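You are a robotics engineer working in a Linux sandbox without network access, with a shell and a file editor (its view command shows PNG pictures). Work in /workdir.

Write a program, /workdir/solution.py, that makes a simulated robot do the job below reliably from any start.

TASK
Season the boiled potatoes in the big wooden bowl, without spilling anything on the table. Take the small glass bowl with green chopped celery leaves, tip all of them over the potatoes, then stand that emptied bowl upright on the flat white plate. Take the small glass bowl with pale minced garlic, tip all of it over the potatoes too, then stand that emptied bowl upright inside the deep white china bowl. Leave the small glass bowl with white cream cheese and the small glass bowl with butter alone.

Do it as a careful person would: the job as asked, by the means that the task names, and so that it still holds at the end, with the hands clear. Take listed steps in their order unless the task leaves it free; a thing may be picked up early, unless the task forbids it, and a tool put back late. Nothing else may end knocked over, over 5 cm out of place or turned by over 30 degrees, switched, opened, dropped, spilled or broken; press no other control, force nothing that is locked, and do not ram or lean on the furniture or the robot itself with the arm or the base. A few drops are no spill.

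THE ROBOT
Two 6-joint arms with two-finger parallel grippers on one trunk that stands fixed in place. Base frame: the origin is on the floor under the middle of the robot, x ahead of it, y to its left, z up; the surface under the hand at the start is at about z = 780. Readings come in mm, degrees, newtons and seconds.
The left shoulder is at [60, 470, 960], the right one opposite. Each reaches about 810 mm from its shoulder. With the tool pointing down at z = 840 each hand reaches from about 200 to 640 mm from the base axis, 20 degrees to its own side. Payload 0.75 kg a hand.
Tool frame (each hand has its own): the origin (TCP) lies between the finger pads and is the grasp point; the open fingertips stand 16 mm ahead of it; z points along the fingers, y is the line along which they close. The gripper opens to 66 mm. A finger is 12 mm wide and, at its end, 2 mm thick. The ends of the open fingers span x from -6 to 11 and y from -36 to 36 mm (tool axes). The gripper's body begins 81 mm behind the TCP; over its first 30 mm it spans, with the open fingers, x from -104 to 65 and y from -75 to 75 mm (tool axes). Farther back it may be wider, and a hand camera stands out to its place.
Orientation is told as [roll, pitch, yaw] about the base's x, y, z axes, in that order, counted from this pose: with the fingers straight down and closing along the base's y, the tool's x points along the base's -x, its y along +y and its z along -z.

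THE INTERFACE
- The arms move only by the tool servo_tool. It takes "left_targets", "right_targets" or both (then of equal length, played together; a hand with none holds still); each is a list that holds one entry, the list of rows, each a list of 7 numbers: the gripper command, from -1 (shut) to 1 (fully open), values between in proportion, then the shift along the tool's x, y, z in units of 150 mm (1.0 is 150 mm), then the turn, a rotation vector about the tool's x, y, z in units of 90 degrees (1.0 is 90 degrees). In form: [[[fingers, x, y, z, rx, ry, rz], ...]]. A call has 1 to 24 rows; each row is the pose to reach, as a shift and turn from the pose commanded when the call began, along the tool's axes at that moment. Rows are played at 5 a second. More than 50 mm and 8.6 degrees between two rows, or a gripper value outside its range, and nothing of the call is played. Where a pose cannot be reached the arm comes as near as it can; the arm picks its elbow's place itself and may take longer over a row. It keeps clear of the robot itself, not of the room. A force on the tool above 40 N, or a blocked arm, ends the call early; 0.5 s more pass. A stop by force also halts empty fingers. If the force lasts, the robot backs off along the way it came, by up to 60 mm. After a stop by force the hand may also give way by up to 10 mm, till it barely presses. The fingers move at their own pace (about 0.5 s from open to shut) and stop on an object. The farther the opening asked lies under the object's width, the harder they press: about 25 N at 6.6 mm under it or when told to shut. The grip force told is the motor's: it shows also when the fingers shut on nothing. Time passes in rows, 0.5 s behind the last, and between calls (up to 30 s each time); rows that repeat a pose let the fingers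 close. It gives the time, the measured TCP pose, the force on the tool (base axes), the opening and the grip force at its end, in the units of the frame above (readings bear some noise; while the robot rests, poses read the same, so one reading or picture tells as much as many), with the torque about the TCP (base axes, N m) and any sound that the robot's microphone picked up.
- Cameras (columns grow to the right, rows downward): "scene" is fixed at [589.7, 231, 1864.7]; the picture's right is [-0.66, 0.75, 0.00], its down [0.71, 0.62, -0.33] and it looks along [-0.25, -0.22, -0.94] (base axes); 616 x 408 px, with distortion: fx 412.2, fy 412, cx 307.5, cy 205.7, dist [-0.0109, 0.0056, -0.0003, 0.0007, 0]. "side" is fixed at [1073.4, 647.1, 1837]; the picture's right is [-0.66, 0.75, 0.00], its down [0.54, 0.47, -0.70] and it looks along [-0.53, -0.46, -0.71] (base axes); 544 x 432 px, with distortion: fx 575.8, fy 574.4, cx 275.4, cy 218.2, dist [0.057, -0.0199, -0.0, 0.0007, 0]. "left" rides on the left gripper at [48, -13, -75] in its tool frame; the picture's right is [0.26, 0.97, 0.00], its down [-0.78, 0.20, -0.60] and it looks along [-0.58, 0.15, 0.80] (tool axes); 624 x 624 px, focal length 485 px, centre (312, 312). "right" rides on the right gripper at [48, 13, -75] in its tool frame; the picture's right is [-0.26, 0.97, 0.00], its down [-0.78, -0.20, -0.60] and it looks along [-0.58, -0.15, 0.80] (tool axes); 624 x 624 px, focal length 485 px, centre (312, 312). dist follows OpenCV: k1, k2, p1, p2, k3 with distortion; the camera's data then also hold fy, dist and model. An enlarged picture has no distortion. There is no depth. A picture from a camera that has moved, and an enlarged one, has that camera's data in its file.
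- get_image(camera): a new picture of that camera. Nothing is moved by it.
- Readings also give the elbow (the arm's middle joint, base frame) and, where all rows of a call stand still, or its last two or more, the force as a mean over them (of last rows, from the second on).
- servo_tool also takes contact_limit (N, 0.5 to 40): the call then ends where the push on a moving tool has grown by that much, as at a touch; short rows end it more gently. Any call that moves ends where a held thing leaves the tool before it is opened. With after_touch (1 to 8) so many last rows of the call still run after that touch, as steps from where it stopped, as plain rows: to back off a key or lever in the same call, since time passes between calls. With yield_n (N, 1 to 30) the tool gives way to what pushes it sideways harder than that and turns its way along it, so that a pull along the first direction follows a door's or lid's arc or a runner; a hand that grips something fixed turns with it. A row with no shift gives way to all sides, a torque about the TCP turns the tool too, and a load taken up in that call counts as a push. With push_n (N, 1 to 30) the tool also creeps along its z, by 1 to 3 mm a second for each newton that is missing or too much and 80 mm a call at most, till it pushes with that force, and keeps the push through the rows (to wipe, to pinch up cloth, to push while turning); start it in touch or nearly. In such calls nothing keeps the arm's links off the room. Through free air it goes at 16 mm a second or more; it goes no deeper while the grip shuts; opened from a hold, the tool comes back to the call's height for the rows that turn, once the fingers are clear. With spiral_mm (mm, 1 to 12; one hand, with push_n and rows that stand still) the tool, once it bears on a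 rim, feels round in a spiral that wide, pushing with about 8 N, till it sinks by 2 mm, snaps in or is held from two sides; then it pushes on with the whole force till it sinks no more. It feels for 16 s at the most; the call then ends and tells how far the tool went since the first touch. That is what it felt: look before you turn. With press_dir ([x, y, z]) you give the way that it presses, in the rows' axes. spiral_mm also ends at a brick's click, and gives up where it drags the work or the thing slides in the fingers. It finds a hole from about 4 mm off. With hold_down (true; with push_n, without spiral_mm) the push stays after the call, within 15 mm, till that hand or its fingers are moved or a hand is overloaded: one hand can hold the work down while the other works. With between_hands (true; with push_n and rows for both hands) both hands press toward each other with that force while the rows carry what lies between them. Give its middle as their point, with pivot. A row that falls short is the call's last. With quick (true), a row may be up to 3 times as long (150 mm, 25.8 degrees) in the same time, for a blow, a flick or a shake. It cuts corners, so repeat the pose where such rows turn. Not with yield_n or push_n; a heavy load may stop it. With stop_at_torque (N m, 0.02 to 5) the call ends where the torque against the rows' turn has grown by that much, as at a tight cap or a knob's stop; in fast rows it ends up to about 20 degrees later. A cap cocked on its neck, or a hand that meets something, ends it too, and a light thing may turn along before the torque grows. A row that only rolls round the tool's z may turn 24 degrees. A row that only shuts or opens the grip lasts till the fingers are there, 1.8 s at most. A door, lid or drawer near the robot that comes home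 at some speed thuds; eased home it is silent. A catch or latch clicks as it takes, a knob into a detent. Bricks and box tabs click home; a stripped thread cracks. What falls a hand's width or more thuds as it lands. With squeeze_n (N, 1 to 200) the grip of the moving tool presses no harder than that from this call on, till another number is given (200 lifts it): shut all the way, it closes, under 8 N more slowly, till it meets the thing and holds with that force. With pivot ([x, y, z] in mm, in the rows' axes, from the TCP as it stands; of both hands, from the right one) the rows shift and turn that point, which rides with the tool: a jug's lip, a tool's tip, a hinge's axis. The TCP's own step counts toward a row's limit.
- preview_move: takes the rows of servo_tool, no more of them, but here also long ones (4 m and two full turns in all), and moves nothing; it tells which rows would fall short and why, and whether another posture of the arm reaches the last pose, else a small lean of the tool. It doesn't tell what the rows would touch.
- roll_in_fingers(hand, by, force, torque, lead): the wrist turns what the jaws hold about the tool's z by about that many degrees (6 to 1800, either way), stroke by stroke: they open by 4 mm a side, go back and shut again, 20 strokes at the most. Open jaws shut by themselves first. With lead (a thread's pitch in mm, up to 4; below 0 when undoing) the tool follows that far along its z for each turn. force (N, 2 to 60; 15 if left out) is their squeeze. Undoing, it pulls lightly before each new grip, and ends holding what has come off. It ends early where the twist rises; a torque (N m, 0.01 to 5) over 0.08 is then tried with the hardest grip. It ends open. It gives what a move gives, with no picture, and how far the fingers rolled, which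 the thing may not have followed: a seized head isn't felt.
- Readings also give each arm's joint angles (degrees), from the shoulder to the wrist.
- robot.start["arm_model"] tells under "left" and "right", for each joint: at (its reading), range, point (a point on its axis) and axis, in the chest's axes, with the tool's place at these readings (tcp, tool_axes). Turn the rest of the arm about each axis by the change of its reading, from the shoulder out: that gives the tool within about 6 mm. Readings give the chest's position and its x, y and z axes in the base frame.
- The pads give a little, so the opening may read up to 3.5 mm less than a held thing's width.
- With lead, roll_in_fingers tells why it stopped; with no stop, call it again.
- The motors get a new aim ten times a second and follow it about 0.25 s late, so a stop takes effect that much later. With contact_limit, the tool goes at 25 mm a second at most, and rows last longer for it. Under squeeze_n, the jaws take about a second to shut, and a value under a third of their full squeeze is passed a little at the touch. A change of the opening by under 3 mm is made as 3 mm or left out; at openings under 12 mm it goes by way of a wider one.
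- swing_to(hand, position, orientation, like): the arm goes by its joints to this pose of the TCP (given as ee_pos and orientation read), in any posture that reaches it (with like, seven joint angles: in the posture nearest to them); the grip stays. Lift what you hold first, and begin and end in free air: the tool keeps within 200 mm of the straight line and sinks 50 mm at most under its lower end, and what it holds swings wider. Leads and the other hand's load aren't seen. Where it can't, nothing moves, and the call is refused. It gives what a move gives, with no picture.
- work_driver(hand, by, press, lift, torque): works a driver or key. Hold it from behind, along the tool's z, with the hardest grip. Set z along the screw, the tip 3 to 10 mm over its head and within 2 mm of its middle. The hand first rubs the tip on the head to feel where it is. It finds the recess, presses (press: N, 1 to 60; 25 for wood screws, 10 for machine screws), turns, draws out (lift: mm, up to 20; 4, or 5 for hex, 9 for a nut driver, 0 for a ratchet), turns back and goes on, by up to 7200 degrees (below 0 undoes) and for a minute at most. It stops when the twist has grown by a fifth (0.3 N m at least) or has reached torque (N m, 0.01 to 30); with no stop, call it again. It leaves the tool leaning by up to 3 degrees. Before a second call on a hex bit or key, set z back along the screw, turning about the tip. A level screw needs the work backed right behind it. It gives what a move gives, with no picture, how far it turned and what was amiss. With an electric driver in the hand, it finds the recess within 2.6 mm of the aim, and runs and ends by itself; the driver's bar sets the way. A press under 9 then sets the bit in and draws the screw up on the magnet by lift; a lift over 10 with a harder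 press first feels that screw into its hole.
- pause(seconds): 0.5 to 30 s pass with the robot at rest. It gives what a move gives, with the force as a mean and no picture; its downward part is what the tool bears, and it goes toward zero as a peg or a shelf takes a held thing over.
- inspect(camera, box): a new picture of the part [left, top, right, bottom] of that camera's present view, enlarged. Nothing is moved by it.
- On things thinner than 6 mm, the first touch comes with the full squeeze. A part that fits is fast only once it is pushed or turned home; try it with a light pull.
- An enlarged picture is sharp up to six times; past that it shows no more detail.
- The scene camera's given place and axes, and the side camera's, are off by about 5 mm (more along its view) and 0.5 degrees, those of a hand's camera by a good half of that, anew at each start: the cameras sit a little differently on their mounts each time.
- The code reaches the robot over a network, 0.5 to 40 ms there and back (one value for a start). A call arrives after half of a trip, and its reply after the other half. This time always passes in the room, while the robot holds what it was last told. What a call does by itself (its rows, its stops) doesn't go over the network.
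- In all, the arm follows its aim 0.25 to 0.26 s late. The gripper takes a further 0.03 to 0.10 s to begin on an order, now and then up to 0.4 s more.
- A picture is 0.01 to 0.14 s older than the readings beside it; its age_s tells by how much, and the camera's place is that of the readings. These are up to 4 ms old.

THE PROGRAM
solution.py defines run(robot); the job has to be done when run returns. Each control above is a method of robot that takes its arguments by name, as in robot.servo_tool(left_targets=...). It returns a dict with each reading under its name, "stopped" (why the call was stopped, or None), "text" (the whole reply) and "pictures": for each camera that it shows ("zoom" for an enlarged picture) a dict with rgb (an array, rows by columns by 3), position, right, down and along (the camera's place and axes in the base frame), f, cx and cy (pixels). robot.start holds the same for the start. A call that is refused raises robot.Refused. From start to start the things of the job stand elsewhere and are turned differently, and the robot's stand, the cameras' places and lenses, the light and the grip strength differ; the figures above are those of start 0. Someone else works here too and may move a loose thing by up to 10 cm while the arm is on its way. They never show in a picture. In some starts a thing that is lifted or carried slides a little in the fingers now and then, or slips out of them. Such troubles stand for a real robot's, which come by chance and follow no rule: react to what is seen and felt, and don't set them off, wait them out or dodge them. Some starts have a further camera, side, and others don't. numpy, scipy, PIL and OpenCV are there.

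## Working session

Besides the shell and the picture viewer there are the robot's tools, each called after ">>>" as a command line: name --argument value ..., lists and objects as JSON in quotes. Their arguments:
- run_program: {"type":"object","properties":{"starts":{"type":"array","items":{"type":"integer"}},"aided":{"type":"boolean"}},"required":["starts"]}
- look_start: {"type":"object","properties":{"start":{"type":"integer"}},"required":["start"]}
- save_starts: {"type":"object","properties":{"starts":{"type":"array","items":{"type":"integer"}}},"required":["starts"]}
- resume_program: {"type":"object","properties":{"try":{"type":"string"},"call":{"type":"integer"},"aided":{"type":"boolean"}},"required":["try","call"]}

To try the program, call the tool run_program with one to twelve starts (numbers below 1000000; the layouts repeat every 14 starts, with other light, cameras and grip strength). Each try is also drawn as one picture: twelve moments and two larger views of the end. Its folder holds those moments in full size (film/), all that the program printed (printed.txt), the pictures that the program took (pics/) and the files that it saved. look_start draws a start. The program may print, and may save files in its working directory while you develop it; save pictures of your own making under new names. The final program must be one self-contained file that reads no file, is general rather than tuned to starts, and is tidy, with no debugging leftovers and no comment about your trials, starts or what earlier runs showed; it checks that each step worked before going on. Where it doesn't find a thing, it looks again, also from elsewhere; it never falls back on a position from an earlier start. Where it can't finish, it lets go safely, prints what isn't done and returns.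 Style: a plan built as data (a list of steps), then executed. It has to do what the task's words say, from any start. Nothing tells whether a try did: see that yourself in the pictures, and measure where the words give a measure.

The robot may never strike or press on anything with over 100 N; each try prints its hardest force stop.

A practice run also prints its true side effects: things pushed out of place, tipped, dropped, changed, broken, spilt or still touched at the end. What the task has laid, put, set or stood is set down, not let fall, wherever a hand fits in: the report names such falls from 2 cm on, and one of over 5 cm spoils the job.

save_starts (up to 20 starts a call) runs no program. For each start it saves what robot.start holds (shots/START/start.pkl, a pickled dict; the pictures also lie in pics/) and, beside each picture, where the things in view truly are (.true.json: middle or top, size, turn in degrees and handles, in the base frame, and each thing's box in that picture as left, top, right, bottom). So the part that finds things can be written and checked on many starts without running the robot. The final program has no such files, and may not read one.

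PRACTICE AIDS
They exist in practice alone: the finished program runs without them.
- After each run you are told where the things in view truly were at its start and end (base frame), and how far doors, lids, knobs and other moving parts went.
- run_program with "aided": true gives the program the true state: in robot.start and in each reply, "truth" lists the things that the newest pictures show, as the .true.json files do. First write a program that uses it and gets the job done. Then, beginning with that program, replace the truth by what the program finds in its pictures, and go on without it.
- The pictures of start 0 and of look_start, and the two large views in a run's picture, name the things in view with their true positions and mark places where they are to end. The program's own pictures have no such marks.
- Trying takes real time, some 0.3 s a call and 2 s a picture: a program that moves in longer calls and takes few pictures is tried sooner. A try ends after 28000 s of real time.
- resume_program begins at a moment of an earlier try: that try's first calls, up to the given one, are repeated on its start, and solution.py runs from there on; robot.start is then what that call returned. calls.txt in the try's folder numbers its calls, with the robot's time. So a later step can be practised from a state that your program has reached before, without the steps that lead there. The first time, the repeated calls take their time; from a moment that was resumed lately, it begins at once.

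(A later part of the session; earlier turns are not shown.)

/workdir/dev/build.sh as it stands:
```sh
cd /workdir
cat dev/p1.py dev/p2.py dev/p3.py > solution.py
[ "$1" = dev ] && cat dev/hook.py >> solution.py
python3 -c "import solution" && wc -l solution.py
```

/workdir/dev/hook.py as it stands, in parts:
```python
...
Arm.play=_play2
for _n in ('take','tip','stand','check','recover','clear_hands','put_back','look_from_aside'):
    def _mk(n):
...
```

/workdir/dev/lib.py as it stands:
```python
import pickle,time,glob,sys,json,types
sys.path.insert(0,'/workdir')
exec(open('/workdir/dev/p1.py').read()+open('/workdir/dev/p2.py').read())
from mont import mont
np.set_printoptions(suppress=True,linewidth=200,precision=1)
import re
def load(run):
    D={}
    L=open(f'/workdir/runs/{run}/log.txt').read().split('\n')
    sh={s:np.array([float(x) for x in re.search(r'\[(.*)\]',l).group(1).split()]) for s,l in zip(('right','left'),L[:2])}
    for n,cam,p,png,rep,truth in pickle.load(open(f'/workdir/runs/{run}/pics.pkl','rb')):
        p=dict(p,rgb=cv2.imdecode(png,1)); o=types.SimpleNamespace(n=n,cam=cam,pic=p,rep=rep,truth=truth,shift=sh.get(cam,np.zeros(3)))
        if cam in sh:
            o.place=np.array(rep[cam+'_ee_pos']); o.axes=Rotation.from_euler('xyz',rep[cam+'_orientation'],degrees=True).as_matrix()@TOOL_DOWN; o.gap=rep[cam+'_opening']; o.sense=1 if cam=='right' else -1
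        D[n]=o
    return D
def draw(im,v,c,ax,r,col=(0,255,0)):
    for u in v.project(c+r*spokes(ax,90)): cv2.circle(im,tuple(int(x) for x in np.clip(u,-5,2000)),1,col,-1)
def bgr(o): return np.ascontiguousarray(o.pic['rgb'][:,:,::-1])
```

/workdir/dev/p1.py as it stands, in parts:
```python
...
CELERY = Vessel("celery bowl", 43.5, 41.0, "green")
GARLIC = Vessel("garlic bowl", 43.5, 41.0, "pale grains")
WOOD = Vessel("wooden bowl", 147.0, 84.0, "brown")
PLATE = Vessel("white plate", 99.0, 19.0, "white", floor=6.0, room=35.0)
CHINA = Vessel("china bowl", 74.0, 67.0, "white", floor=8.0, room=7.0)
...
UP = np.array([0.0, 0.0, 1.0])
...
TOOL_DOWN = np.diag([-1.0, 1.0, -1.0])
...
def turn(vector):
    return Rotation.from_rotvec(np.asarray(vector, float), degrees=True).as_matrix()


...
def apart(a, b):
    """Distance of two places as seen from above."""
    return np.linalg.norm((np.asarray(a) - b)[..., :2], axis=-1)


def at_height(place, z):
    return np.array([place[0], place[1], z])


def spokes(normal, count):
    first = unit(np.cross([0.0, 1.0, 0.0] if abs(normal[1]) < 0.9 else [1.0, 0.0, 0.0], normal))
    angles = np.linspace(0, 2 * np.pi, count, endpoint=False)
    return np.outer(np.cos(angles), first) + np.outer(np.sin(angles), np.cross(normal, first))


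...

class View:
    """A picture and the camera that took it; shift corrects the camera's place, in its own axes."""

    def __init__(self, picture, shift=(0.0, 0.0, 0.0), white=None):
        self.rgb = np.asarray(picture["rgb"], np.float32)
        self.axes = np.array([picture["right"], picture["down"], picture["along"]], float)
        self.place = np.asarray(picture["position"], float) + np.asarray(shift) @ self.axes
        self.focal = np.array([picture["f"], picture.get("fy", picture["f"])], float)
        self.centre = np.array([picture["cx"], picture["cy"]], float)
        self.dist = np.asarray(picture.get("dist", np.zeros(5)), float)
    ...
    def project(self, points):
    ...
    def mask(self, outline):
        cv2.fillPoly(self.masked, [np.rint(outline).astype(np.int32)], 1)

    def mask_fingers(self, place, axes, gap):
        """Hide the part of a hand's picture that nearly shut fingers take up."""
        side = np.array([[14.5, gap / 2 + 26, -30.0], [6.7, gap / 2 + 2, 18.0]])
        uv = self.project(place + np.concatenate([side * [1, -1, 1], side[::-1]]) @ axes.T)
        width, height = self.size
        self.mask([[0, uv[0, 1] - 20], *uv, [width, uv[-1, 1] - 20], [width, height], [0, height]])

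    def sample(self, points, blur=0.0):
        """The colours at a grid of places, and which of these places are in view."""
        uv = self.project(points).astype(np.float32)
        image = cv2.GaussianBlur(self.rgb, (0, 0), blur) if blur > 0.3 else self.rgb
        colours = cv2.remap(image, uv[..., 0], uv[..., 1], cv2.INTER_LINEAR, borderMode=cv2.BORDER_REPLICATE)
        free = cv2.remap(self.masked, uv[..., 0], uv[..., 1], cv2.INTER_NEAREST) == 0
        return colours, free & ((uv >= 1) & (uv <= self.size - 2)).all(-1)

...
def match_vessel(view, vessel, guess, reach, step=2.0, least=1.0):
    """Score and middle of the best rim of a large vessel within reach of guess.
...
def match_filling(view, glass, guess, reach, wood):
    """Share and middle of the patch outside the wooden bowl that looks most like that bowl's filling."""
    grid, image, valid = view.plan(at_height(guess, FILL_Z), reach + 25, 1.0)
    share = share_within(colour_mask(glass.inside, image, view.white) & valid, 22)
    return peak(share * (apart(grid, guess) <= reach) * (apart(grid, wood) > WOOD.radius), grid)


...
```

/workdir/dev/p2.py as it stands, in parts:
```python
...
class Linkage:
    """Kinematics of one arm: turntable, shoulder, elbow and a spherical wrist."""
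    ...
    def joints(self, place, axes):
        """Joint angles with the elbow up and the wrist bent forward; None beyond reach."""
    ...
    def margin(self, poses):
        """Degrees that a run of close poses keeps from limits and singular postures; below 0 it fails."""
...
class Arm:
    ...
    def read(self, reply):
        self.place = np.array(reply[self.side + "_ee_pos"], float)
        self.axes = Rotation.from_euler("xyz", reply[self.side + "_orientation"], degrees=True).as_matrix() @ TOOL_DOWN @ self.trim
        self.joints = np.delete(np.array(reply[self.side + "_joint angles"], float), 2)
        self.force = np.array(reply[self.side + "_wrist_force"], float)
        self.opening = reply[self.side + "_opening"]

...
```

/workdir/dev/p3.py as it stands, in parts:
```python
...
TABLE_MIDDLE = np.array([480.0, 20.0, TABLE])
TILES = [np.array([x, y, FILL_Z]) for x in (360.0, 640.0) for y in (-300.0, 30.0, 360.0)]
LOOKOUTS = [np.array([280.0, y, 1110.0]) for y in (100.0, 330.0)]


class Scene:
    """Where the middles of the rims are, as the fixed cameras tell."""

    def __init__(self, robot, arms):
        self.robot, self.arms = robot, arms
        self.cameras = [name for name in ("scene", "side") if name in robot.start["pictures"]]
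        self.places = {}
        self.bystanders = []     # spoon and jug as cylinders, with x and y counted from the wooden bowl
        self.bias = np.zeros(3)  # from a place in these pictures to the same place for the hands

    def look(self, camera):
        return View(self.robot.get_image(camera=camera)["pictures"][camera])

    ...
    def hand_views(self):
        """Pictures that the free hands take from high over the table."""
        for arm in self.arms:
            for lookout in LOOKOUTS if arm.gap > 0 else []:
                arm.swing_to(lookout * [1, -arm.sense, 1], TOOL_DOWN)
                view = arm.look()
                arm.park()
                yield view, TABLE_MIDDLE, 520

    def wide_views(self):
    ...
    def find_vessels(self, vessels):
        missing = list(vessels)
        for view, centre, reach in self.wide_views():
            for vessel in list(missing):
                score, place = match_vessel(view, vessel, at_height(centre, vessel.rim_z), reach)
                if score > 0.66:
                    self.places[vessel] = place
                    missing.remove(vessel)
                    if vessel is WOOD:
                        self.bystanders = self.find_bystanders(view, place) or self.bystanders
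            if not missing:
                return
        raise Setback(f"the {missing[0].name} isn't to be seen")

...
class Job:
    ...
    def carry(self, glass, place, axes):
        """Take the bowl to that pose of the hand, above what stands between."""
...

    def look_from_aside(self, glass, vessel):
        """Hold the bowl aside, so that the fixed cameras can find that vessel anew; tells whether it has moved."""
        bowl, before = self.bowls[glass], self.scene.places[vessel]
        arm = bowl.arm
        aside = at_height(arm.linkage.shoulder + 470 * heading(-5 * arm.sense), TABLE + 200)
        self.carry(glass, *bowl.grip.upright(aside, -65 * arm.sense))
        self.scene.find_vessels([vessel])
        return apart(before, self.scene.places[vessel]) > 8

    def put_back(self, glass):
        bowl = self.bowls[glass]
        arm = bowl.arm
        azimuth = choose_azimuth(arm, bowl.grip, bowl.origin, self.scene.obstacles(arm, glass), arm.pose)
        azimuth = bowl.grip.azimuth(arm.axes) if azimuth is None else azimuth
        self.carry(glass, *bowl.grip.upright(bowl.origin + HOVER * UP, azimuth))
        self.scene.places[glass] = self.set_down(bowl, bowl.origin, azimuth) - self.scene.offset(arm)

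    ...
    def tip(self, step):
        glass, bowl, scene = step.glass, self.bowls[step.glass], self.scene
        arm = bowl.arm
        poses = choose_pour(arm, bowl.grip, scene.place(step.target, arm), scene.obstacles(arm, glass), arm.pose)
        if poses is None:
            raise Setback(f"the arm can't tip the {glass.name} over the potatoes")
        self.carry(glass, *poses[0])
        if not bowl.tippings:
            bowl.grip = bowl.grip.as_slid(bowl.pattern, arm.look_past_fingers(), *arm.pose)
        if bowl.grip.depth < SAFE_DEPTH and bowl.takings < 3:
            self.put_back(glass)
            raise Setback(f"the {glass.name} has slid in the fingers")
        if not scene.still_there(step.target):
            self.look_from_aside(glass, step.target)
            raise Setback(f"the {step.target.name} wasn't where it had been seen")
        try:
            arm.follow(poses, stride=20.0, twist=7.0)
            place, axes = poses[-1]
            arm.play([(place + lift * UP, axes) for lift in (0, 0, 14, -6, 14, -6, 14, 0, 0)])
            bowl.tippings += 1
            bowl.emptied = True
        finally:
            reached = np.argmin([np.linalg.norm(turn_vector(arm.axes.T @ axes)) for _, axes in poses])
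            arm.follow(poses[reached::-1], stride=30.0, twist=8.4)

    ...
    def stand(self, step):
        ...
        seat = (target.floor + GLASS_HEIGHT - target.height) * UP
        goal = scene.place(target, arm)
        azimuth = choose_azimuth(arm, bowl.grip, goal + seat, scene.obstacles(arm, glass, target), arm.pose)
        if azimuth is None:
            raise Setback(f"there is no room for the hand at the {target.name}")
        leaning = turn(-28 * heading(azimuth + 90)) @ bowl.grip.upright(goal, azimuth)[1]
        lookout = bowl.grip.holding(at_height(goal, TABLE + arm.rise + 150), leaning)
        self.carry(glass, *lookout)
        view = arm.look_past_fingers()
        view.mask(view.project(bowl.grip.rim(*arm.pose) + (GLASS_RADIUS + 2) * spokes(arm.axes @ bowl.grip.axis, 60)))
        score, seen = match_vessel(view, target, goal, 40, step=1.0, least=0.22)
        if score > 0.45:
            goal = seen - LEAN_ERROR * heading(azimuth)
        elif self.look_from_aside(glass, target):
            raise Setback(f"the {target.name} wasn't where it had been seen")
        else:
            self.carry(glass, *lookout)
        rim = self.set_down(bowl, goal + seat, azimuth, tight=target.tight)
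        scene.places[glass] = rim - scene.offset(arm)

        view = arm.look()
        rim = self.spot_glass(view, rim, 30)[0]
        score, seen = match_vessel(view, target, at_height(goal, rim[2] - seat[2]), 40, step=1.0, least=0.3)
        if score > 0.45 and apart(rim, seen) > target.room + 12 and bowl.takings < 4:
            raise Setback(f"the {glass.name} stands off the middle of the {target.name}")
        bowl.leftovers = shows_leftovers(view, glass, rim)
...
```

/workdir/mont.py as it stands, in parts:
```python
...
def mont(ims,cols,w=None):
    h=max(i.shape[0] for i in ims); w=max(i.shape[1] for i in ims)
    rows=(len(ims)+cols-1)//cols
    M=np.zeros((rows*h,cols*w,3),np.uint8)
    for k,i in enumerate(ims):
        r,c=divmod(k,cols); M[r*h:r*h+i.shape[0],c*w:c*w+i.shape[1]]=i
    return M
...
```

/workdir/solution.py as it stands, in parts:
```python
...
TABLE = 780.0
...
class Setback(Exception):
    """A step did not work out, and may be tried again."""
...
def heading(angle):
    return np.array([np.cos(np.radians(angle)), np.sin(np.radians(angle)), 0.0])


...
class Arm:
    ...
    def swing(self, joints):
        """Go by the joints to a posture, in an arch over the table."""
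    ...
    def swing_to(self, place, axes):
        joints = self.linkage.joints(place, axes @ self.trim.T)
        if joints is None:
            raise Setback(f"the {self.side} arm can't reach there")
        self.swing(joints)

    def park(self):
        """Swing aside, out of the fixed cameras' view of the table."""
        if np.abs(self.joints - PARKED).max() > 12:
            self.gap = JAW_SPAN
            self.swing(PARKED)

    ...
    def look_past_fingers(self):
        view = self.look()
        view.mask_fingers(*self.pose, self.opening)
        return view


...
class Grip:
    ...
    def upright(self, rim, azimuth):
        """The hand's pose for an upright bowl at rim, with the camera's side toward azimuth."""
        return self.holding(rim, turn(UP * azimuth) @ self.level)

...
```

View /workdir/tmp/a.png

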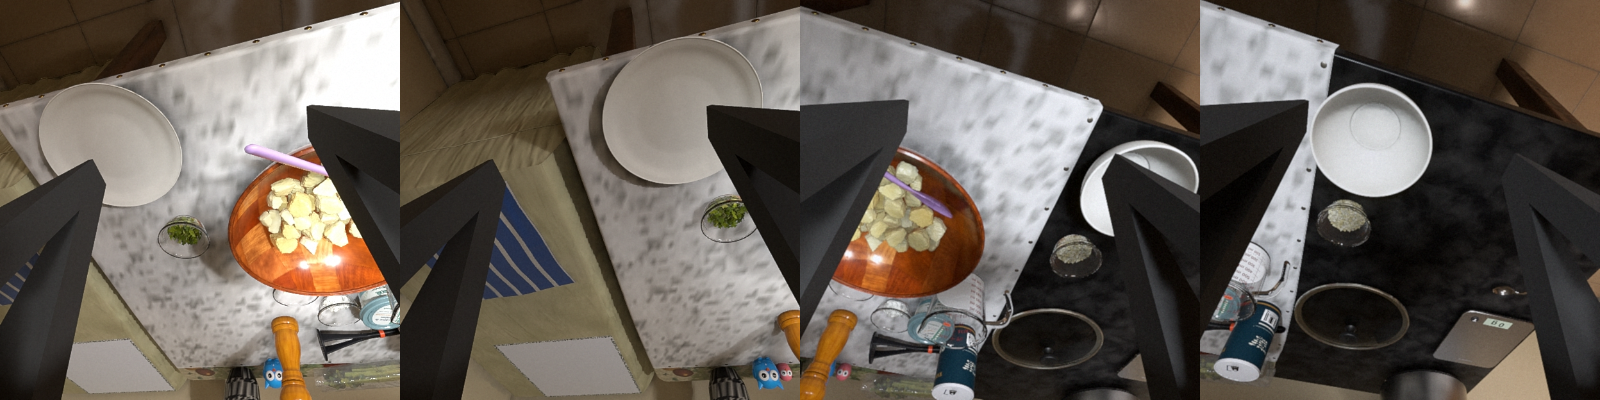

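```bash
cd /workdir; cp dev/p1.py dev/p1_prev.py; python3 - <<'E'
p=open('dev/p1.py').read()
old=p[p.index("    def mask_fingers"):p.index("    def sample(self")]
new='''    def mask_fingers(self, place, axes, gap):
        """Hide the part of a hand's picture that the fingers take up."""
        for side in (1, -1):
            corners = place + ((FINGER + [0.0, gap / 2, 0.0]) * [1, side, 1]) @ axes.T
            self.mask(cv2.convexHull(self.project(corners).astype(np.float32))[:, 0])

'''
p=p.replace(old,new)
p=p.replace('''class View:
''','''# Corners of a finger, in tool axes from the middle of its pad.
FINGER = np.array([[x, y, z] for xs, back, z in (((-4.0, 7.0), 2.5, 18.0), ((-15.0, 15.0), 26.0, -30.0), ((-21.0, 24.0), 36.0, -60.0))
                   for x in xs for y in (-2.0, back)])


class View:
''')
open('dev/p1.py','w').write(p)
E
python3 - <<'E'
exec(open('/workdir/dev/lib.py').read())
def oldmask(self, place, axes, gap):
    side = np.array([[14.5, gap / 2 + 26, -30.0], [6.7, gap / 2 + 2, 18.0]])
    uv = self.project(place + np.concatenate([side * [1, -1, 1], side[::-1]]) @ axes.T)
    width, height = self.size
    self.mask([[0, uv[0, 1] - 20], *uv, [width, uv[-1, 1] - 20], [width, height], [0, height]])
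def show(o,v):
    im=(255*(bgr(o)/255.)**0.6).astype(np.uint8); cs,_=cv2.findContours(v.masked,cv2.RETR_LIST,cv2.CHAIN_APPROX_SIMPLE); cv2.drawContours(im,cs,-1,(0,255,0),2); return cv2.resize(im,(400,400))
D=load('039_start24'); ims=[]
for o in [o for o in D.values() if o.cam in('left','right')][:4]:
    v=View(o.pic,o.shift); v.mask_fingers(o.place,o.axes,o.gap); ims.append(show(o,v))
    print(o.n,[ (V.name[:7],round(s,2),p[:2].round()) for V in (WOOD,PLATE,CHINA) for s,p in [match_vessel(v,V,np.array([480,20,V.rim_z]),520,least=0.6)]])
    print('   ',[(round(s,2),p[:2].round()) for G in (CELERY,GARLIC) for s,p in [match_filling(v,G,np.array([480,20,0.]),520,np.array([580,0,0.]))]])
D=load('026_start31')
for n in (30,72):
    o=D[n]; v=View(o.pic,o.shift); v.mask_fingers(o.place,o.axes,o.gap); ims.append(show(o,v))
    v=View(o.pic,o.shift); oldmask(v,o.place,o.axes,o.gap); ims.append(show(o,v))
cv2.imwrite('/workdir/tmp/a.png',mont(ims,4))
E
```

```text
6 [('wooden ', 0.63, array([551.,  15.])), ('white p', 0.67, array([ 401., -267.])), ('china b', 0.58, array([786.,  54.]))]
    [(0.93, array([ 574., -208.])), (0.31, array([ 548., -203.]))]
9 [('wooden ', 0.18, array([ 163., -349.])), ('white p', 0.76, array([ 419., -263.])), ('china b', 0.56, array([ 400., -300.]))]
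    [(0.83, array([ 600., -217.])), (0.22, array([ 581., -224.]))]
12 [('wooden ', 0.77, array([573.,   1.])), ('white p', 0.65, array([445., 369.])), ('china b', 0.86, array([422., 320.]))]
    [(0.0, array([435., 251.])), (0.79, array([574., 317.]))]
15 [('wooden ', 0.16, array([175., 433.])), ('white p', 0.46, array([437., 311.])), ('china b', 0.9, array([414., 326.]))]
    [(0.0, array([858., 377.])), (0.78, array([559., 313.]))]
```

View /workdir/tmp/a.png

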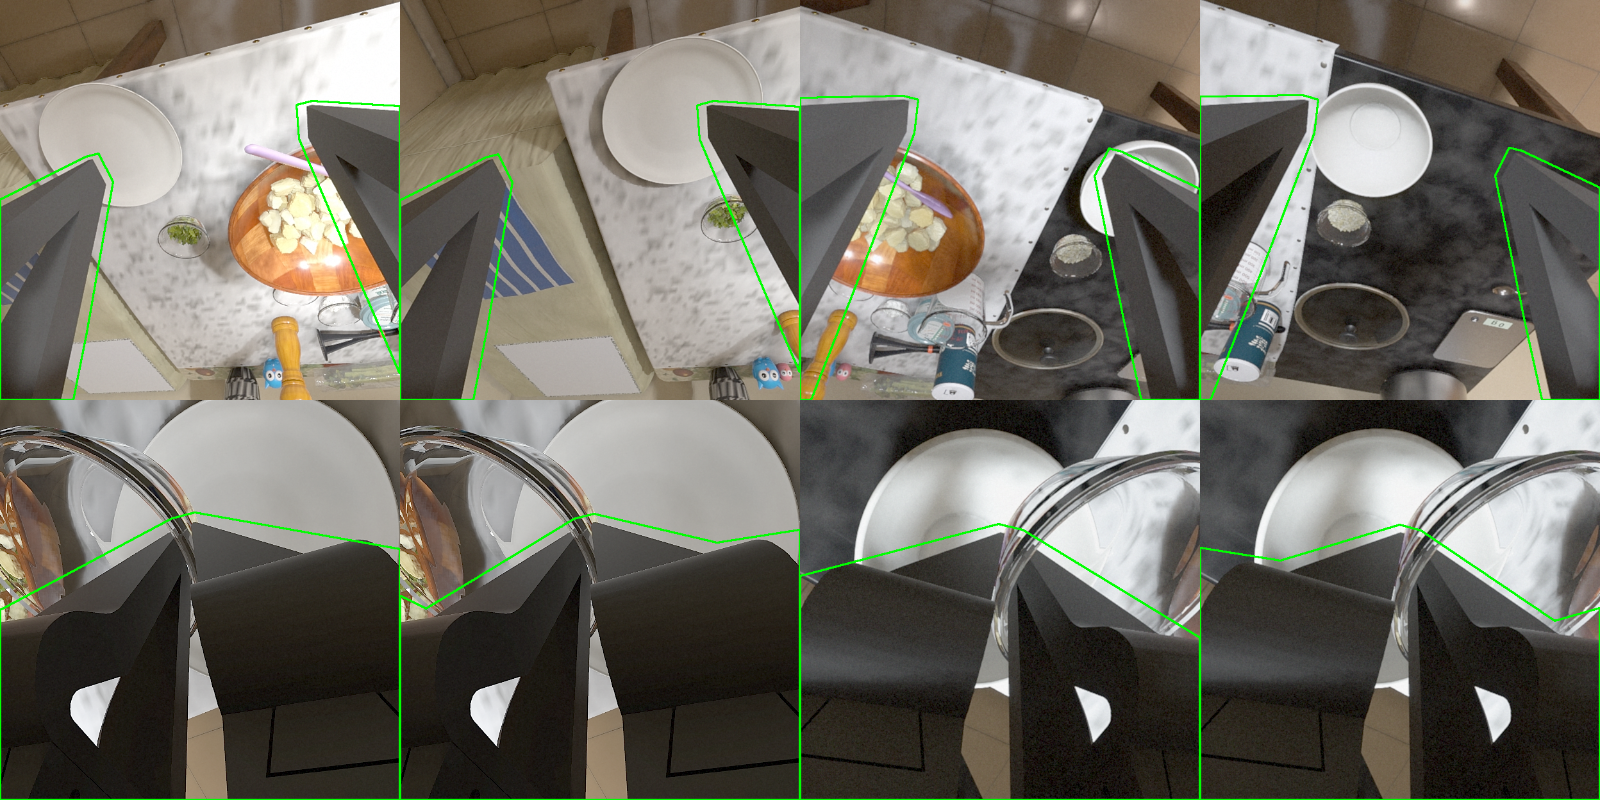

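```bash
cd /workdir; sed -i 's/((-15.0, 15.0), 26.0, -30.0), ((-21.0, 24.0), 36.0, -60.0))/((-17.0, 15.0), 26.0, -30.0), ((-24.0, 24.0), 36.0, -60.0))/' dev/p1.py; python3 - <<'E'
p=open('/workdir/dev/p3.py').read()
p=p.replace("for y in (100.0, 330.0)]","for y in (-40.0, 180.0, 360.0)]")
p=p.replace('''                view = arm.look()
                arm.park()
                yield view, TABLE_MIDDLE, 520
''','''                view = arm.look_past_fingers()
                arm.park()
                yield view, TABLE_MIDDLE, 520
''')
p=p.replace("match_vessel(view, vessel, at_height(centre, vessel.rim_z), reach)","match_vessel(view, vessel, at_height(centre, vessel.rim_z), reach, least=0.75)")
open('/workdir/dev/p3.py','w').write(p)
E
python3 - <<'E'
exec(open('/workdir/dev/lib.py').read())
import collections
S=collections.defaultdict(list)
for run in sorted(glob.glob('/workdir/runs/0[23]*'))[:]:
    F=sorted(glob.glob(run+'/pics/*_scene.png'))
    if len(F)<5 or run.split('/')[-1][:3] not in('026','034'): continue
    for f in (F[1],F[-1]):
        j=json.load(open(f[:-4]+'.json')); j['rgb']=cv2.imread(f)[:,:,::-1]; v=View(j)
        for V in (WOOD,PLATE,CHINA):
            g=np.array([480,20,V.rim_z]); a=match_vessel(v,V,g,520); b=match_vessel(v,V,g,520,least=0.75)
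            v2=View(j); v2.rgb=v2.rgb.copy(); u=v.project(a[1]+(V.radius+15)*spokes(UP,40)).astype(np.int32)
            m=np.zeros(v.rgb.shape[:2],np.uint8); cv2.fillPoly(m,[u],1); v2.rgb[m>0]=[20,60,160]
            c=match_vessel(v2,V,g,520,least=0.75)
            S[V.name].append((b[0],apart(a[1],b[1]),c[0]))
for k,v in S.items(): v=np.array(v); print(k,len(v),'min true %.2f'%v[:,0].min(),'max shift %.1f'%v[:,1].max(),'best other',np.sort(v[:,2])[-3:].round(2).tolist())
E
sh dev/build.sh dev; cat dev/fault.py >> solution.py; echo blind:1 > tmp/variants
```

```text
wooden bowl 40 min true 0.91 max shift 0.0 best other [0.25, 0.25, 0.25]
white plate 40 min true 0.72 max shift 0.0 best other [0.55, 0.55, 0.56]
china bowl 40 min true 0.82 max shift 0.0 best other [0.48, 0.48, 0.48]
1165 solution.py
```

>>> run_program --starts '[24]' --aided true

```text
start 24: the program ran to its end; ended at 20 s after 14 calls; force stops 0; side effects: none; picture: runs/041_start24/film.png
truly, at the start (base frame, mm): small glass bowl middle [600.0, -230.0, 801.0], turned -90.0 degrees; wooden bowl middle [580.0, 0.0, 822.0], turned -90.0 degrees; side plate middle [426.0, -287.0, 790.0], turned -102.0 degrees; small glass bowl middle [584.0, 313.0, 801.0], turned 74.0 degrees; serving dish middle [417.0, 321.0, 814.0], turned 1.0 degrees; serving spoon middle [484.0, -4.0, 845.0], turned -134.0 degrees; potato piece middle [507.0, 11.0, 798.0], turned -89.0 degrees; potato piece middle [521.0, 25.0, 795.0], turned -89.0 degrees; potato piece middle [531.0, -3.0, 815.0], turned -97.0 degrees; potato piece middle [522.0, -20.0, 798.0], turned -93.0 degrees; potato piece middle [570.0, 45.0, 814.0], turned -86.0 degrees; potato piece middle [552.0, 24.0, 797.0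], turned -91.0 degrees; potato piece middle [563.0, 0.0, 811.0], turned -85.0 degrees; potato piece middle [559.0, -40.0, 814.0], turned -89.0 degrees; potato piece middle [537.0, -60.0, 800.0], turned -90.0 degrees
truly, at the end (base frame, mm): small glass bowl middle [600.0, -230.0, 801.0], turned -90.0 degrees; wooden bowl middle [580.0, 0.0, 822.0], turned -90.0 degrees; side plate middle [426.0, -287.0, 790.0], turned -102.0 degrees; small glass bowl middle [584.0, 313.0, 801.0], turned 74.0 degrees; serving dish middle [417.0, 321.0, 814.0], turned 1.0 degrees; teaspoon middle [670.0, 700.0, 787.0], turned -78.0 degrees; dish cloth middle [651.0, -701.0, 769.0], its own corners [[484.0, -573.0, 769.0], [521.0, -858.0, 769.0], [809.0, -825.0, 769.0], [771.0, -540.0, 770.0]], 100% lying open
FAULT blind:1
Trouble: the right arm can't reach there.
Trouble: the right arm can't reach there.
Trouble: the right arm can't reach there.
Trouble: the right arm can't reach there.
Trouble: the right arm can't reach there.
Trouble: the right arm can't reach there.
Not done: take the celery bowl; tip the celery over the potatoes; stand the celery bowl on the plate; take the garlic bowl; tip the garlic over the potatoes; stand the garlic bowl in the china bowl; see that the celery bowl is still on the plate; see that the garlic bowl is still in the china bowl.
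```

```bash
cd /workdir; python3 - <<'E'
exec(open('/workdir/dev/lib.py').read())
sh=[]
for k in range(20):
    st=pickle.load(open(f'/workdir/shots/{k}/start.pkl','rb')); L=Linkage(st['arm_model']['right'],np.array(st['chest position']),1); sh.append(L.shoulder)
print(np.ptp(sh,axis=0),L.shoulder,L.upper,L.fore,L.hand,L.limits.tolist())
for p,yaw,pitch in (([280,-100,1110],0,0),([280,-330,1110],0,0),([280,-180,1110],0,0),([260,-40,1110],0,0),([280,-60,1130],20,0),([260,-100,1130],35,0),([260,-130,1150],40,10),([240,-160,1180],40,15),([280,-330,1180],0,10),([250,-300,1200],0,15)):
    ax=turn(UP*yaw)@turn([0,-pitch,0])@TOOL_DOWN; p=np.array(p,float)
    cam=p+ax@[48,13,-75]; d=ax@[-.58,-.15,.8]; hit=cam+d*(830-cam[2])/d[2]
    print(p,yaw,pitch,L.joints(p,ax),'margin %.0f'%L.margin([(p,ax)]),'looks at',hit,'dist %.0f'%np.linalg.norm(hit-cam))
E
```

```text
[0.4 0.2 0.5] [  60.1 -470.1  960. ] 305.83833965021455 300.03541457634634 199.72005407569873 [[-175.0, 175.0], [-104.0, 70.0], [2.0, 178.0], [-175.0, 175.0], [-105.0, 126.0], [-175.0, 175.0]]
[ 280. -100. 1110.] 0 0 [ 59.3  16.2  58.7   0.  105.1  59.3] margin 15 looks at [ 489.4 -153.6  830. ] dist 444
[ 280. -330. 1110.] 0 0 [ 32.5 -18.   99.1   0.   98.8  32.5] margin 21 looks at [ 489.4 -383.6  830. ] dist 444
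[ 280. -180. 1110.] 0 0 [52.8  1.7 78.4  0.  99.9 52.8] margin 20 looks at [ 489.4 -233.6  830. ] dist 444
[ 260.  -40. 1110.] 0 0 [ 65.1  29.   38.1   0.  112.8  65.1] margin 7 looks at [469.4 -93.6 830. ] dist 444
[ 280.  -60. 1130.] 20 0 [ 61.8  29.2  33.6   0.  117.2  41.8] margin 3 looks at [510.  -37.3 830. ] dist 468
[ 260. -100. 1130.] 35 0 [ 61.6  15.2  56.1   0.  108.7  26.6] margin 11 looks at [476.3 -18.5 830. ] dist 468
[ 260. -130. 1150.] 40 10 [61.4  3.1 69.3 -3.7 98.2 20.6] margin 22 looks at [564.8  32.8 830. ] dist 561
[ 240. -160. 1180.] 40 15 [63.1 -5.5 74.2 -5.9 97.3 21.7] margin 23 looks at [631.8  56.8 830. ] dist 658
[ 280. -330. 1180.] 0 10 [ 37.1 -19.7  87.4  -6.2 104.3  35.1] margin 16 looks at [ 649.1 -407.7  830. ] dist 604
[ 250. -300. 1200.] 0 15 [ 50.9 -20.8  84.8 -12.1 106.   46.6] margin 14 looks at [ 714.2 -390.6  830. ] dist 690
```

```bash
cd /workdir; python3 - <<'E'
exec(open('/workdir/dev/lib.py').read())
st=pickle.load(open(f'/workdir/shots/0/start.pkl','rb')); L=Linkage(st['arm_model']['right'],np.array(st['chest position']),1)
for p,yaw,pitch in (([260,-130,1150],40,8),([260,-190,1150],0,0),([260,-320,1150],0,0)):
    ax=turn(UP*yaw)@turn([0,-pitch,0])@TOOL_DOWN; p=np.array(p,float)
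    cam=p+ax@[48,13,-75]; d=ax@[-.58,-.15,.8]; hit=cam+d*(830-cam[2])/d[2]
    print(L.joints(p,ax).round(),'margin %.0f'%L.margin([(p,ax)]),'looks at',hit)
E
```

```text
[ 61.   5.  67.  -3. 101.  20.] margin 19 looks at [545.9  20.2 830. ]
[ 54.  -0.  73.   0. 107.  54.] margin 13 looks at [ 498.4 -251.1  830. ]
[ 37. -18.  92.   0. 107.  37.] margin 13 looks at [ 498.4 -381.1  830. ]
```

```bash
cd /workdir; python3 - <<'E'
p=open('/workdir/dev/p3.py').read()
old=p[p.index("LOOKOUTS = "):p.index("\n\n\nclass Scene")]
p=p.replace(old,'''LOOKOUTS = np.array([[61.0, 5.0, 67.0, -3.0, 101.0, 20.0],  # postures from which a hand's camera overlooks the table
                     [54.0, 0.0, 73.0, 0.0, 107.0, 54.0],
                     [37.0, -18.0, 92.0, 0.0, 107.0, 37.0]])''')
p=p.replace("arm.swing_to(lookout * [1, -arm.sense, 1], TOOL_DOWN)","arm.swing(lookout)")
p=p.replace('''            self.look_from_aside(glass, step.target)
            raise Setback(f"the {step.target.name} wasn't where it had been seen")
''','''            self.confirm_from_aside(glass, step.target, poses[0])
''')
p=p.replace('''        elif self.look_from_aside(glass, target):
            raise Setback(f"the {target.name} wasn't where it had been seen")
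        else:
            self.carry(glass, *lookout)
''','''        else:
            self.confirm_from_aside(glass, target, lookout)
''')
old=p[p.index("    def look_from_aside"):p.index("    def put_back")]
p=p.replace(old,'''    def confirm_from_aside(self, glass, vessel, pose):
        """Hold the bowl aside while that vessel is found anew, and come back to the pose if it hasn't moved."""
        bowl, before = self.bowls[glass], self.scene.places[vessel]
        arm = bowl.arm
        aside = at_height(arm.linkage.shoulder + 470 * heading(-5 * arm.sense), TABLE + 200)
        self.carry(glass, *bowl.grip.upright(aside, -65 * arm.sense))
        self.scene.find_vessels([vessel])
        if apart(before, self.scene.places[vessel]) > 8:
            raise Setback(f"the {vessel.name} wasn't where it had been seen")
        self.carry(glass, *pose)

''')
open('/workdir/dev/p3.py','w').write(p)
E
sed -i "s/'look_from_aside'/'confirm_from_aside'/" dev/hook.py; sh dev/build.sh dev; cat dev/fault.py >> solution.py; echo blind:1 > tmp/variants
```

```text
1166 solution.py
```

>>> run_program --starts '[24]' --aided true

```text
start 24: the program ran to its end; ended at 832 s after 397 calls; force stops 0; side effects: none; picture: runs/042_start24/film.png
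truly, at the start (base frame, mm): small glass bowl middle [600.0, -230.0, 801.0], turned -90.0 degrees; wooden bowl middle [580.0, 0.0, 822.0], turned -90.0 degrees; side plate middle [426.0, -287.0, 790.0], turned -102.0 degrees; small glass bowl middle [584.0, 313.0, 801.0], turned 74.0 degrees; serving dish middle [417.0, 321.0, 814.0], turned 1.0 degrees; serving spoon middle [484.0, -4.0, 845.0], turned -134.0 degrees; potato piece middle [507.0, 11.0, 798.0], turned -89.0 degrees; potato piece middle [521.0, 25.0, 795.0], turned -89.0 degrees; potato piece middle [531.0, -3.0, 815.0], turned -97.0 degrees; potato piece middle [522.0, -20.0, 798.0], turned -93.0 degrees; potato piece middle [570.0, 45.0, 814.0], turned -86.0 degrees; potato piece middle [552.0, 24.0, 797.0], turned -91.0 degrees; potato piece middle [563.0, 0.0, 811.0], turned -85.0 degrees; potato piece middle [559.0, -40.0, 814.0], turned -89.0 degrees; potato piece middle [537.0, -60.0, 800.0], turned -90.0 degrees
truly, at the end (base frame, mm): small glass bowl middle [420.0, -291.0, 807.0], turned -86.0 degrees; wooden bowl middle [580.0, 0.0, 822.0], turned -90.0 degrees; side plate middle [426.0, -287.0, 790.0], turned -102.0 degrees; small glass bowl middle [583.0, 318.0, 801.0], turned 82.0 degrees; serving dish middle [417.0, 321.0, 814.0], turned 1.0 degrees; teaspoon middle [670.0, 700.0, 787.0], turned -78.0 degrees; dish cloth middle [651.0, -701.0, 769.0], its own corners [[484.0, -573.0, 769.0], [521.0, -858.0, 769.0], [809.0, -825.0, 769.0], [771.0, -540.0, 770.0]], 100% lying open
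truly, parts that move: kitchen scale tare button slides from 0 (shut) to 2 (open) mm: -0 at the start, -0 to -0 on the way, -0 at the end; salt spout flap turns from 0 (shut) to 55 (open) degrees: -0 at the start, -0 to -0 on the way, -0 at the end
FAULT blind:1
Trouble: the celery bowl isn't where it was seen.
Trouble: the white plate isn't to be seen.
Trouble: the white plate isn't to be seen.
Trouble: the garlic bowl isn't where it was seen.
Trouble: the wooden bowl isn't to be seen.
Trouble: the wooden bowl isn't to be seen.
Trouble: the wooden bowl isn't to be seen.
Trouble: the wooden bowl isn't to be seen.
Trouble: the wooden bowl isn't to be seen.
Trouble: the wooden bowl isn't to be seen.
Not done: take the garlic bowl; tip the garlic over the potatoes; stand the garlic bowl in the china bowl; see that the celery bowl is still on the plate; see that the garlic bowl is still in the china bowl.
```

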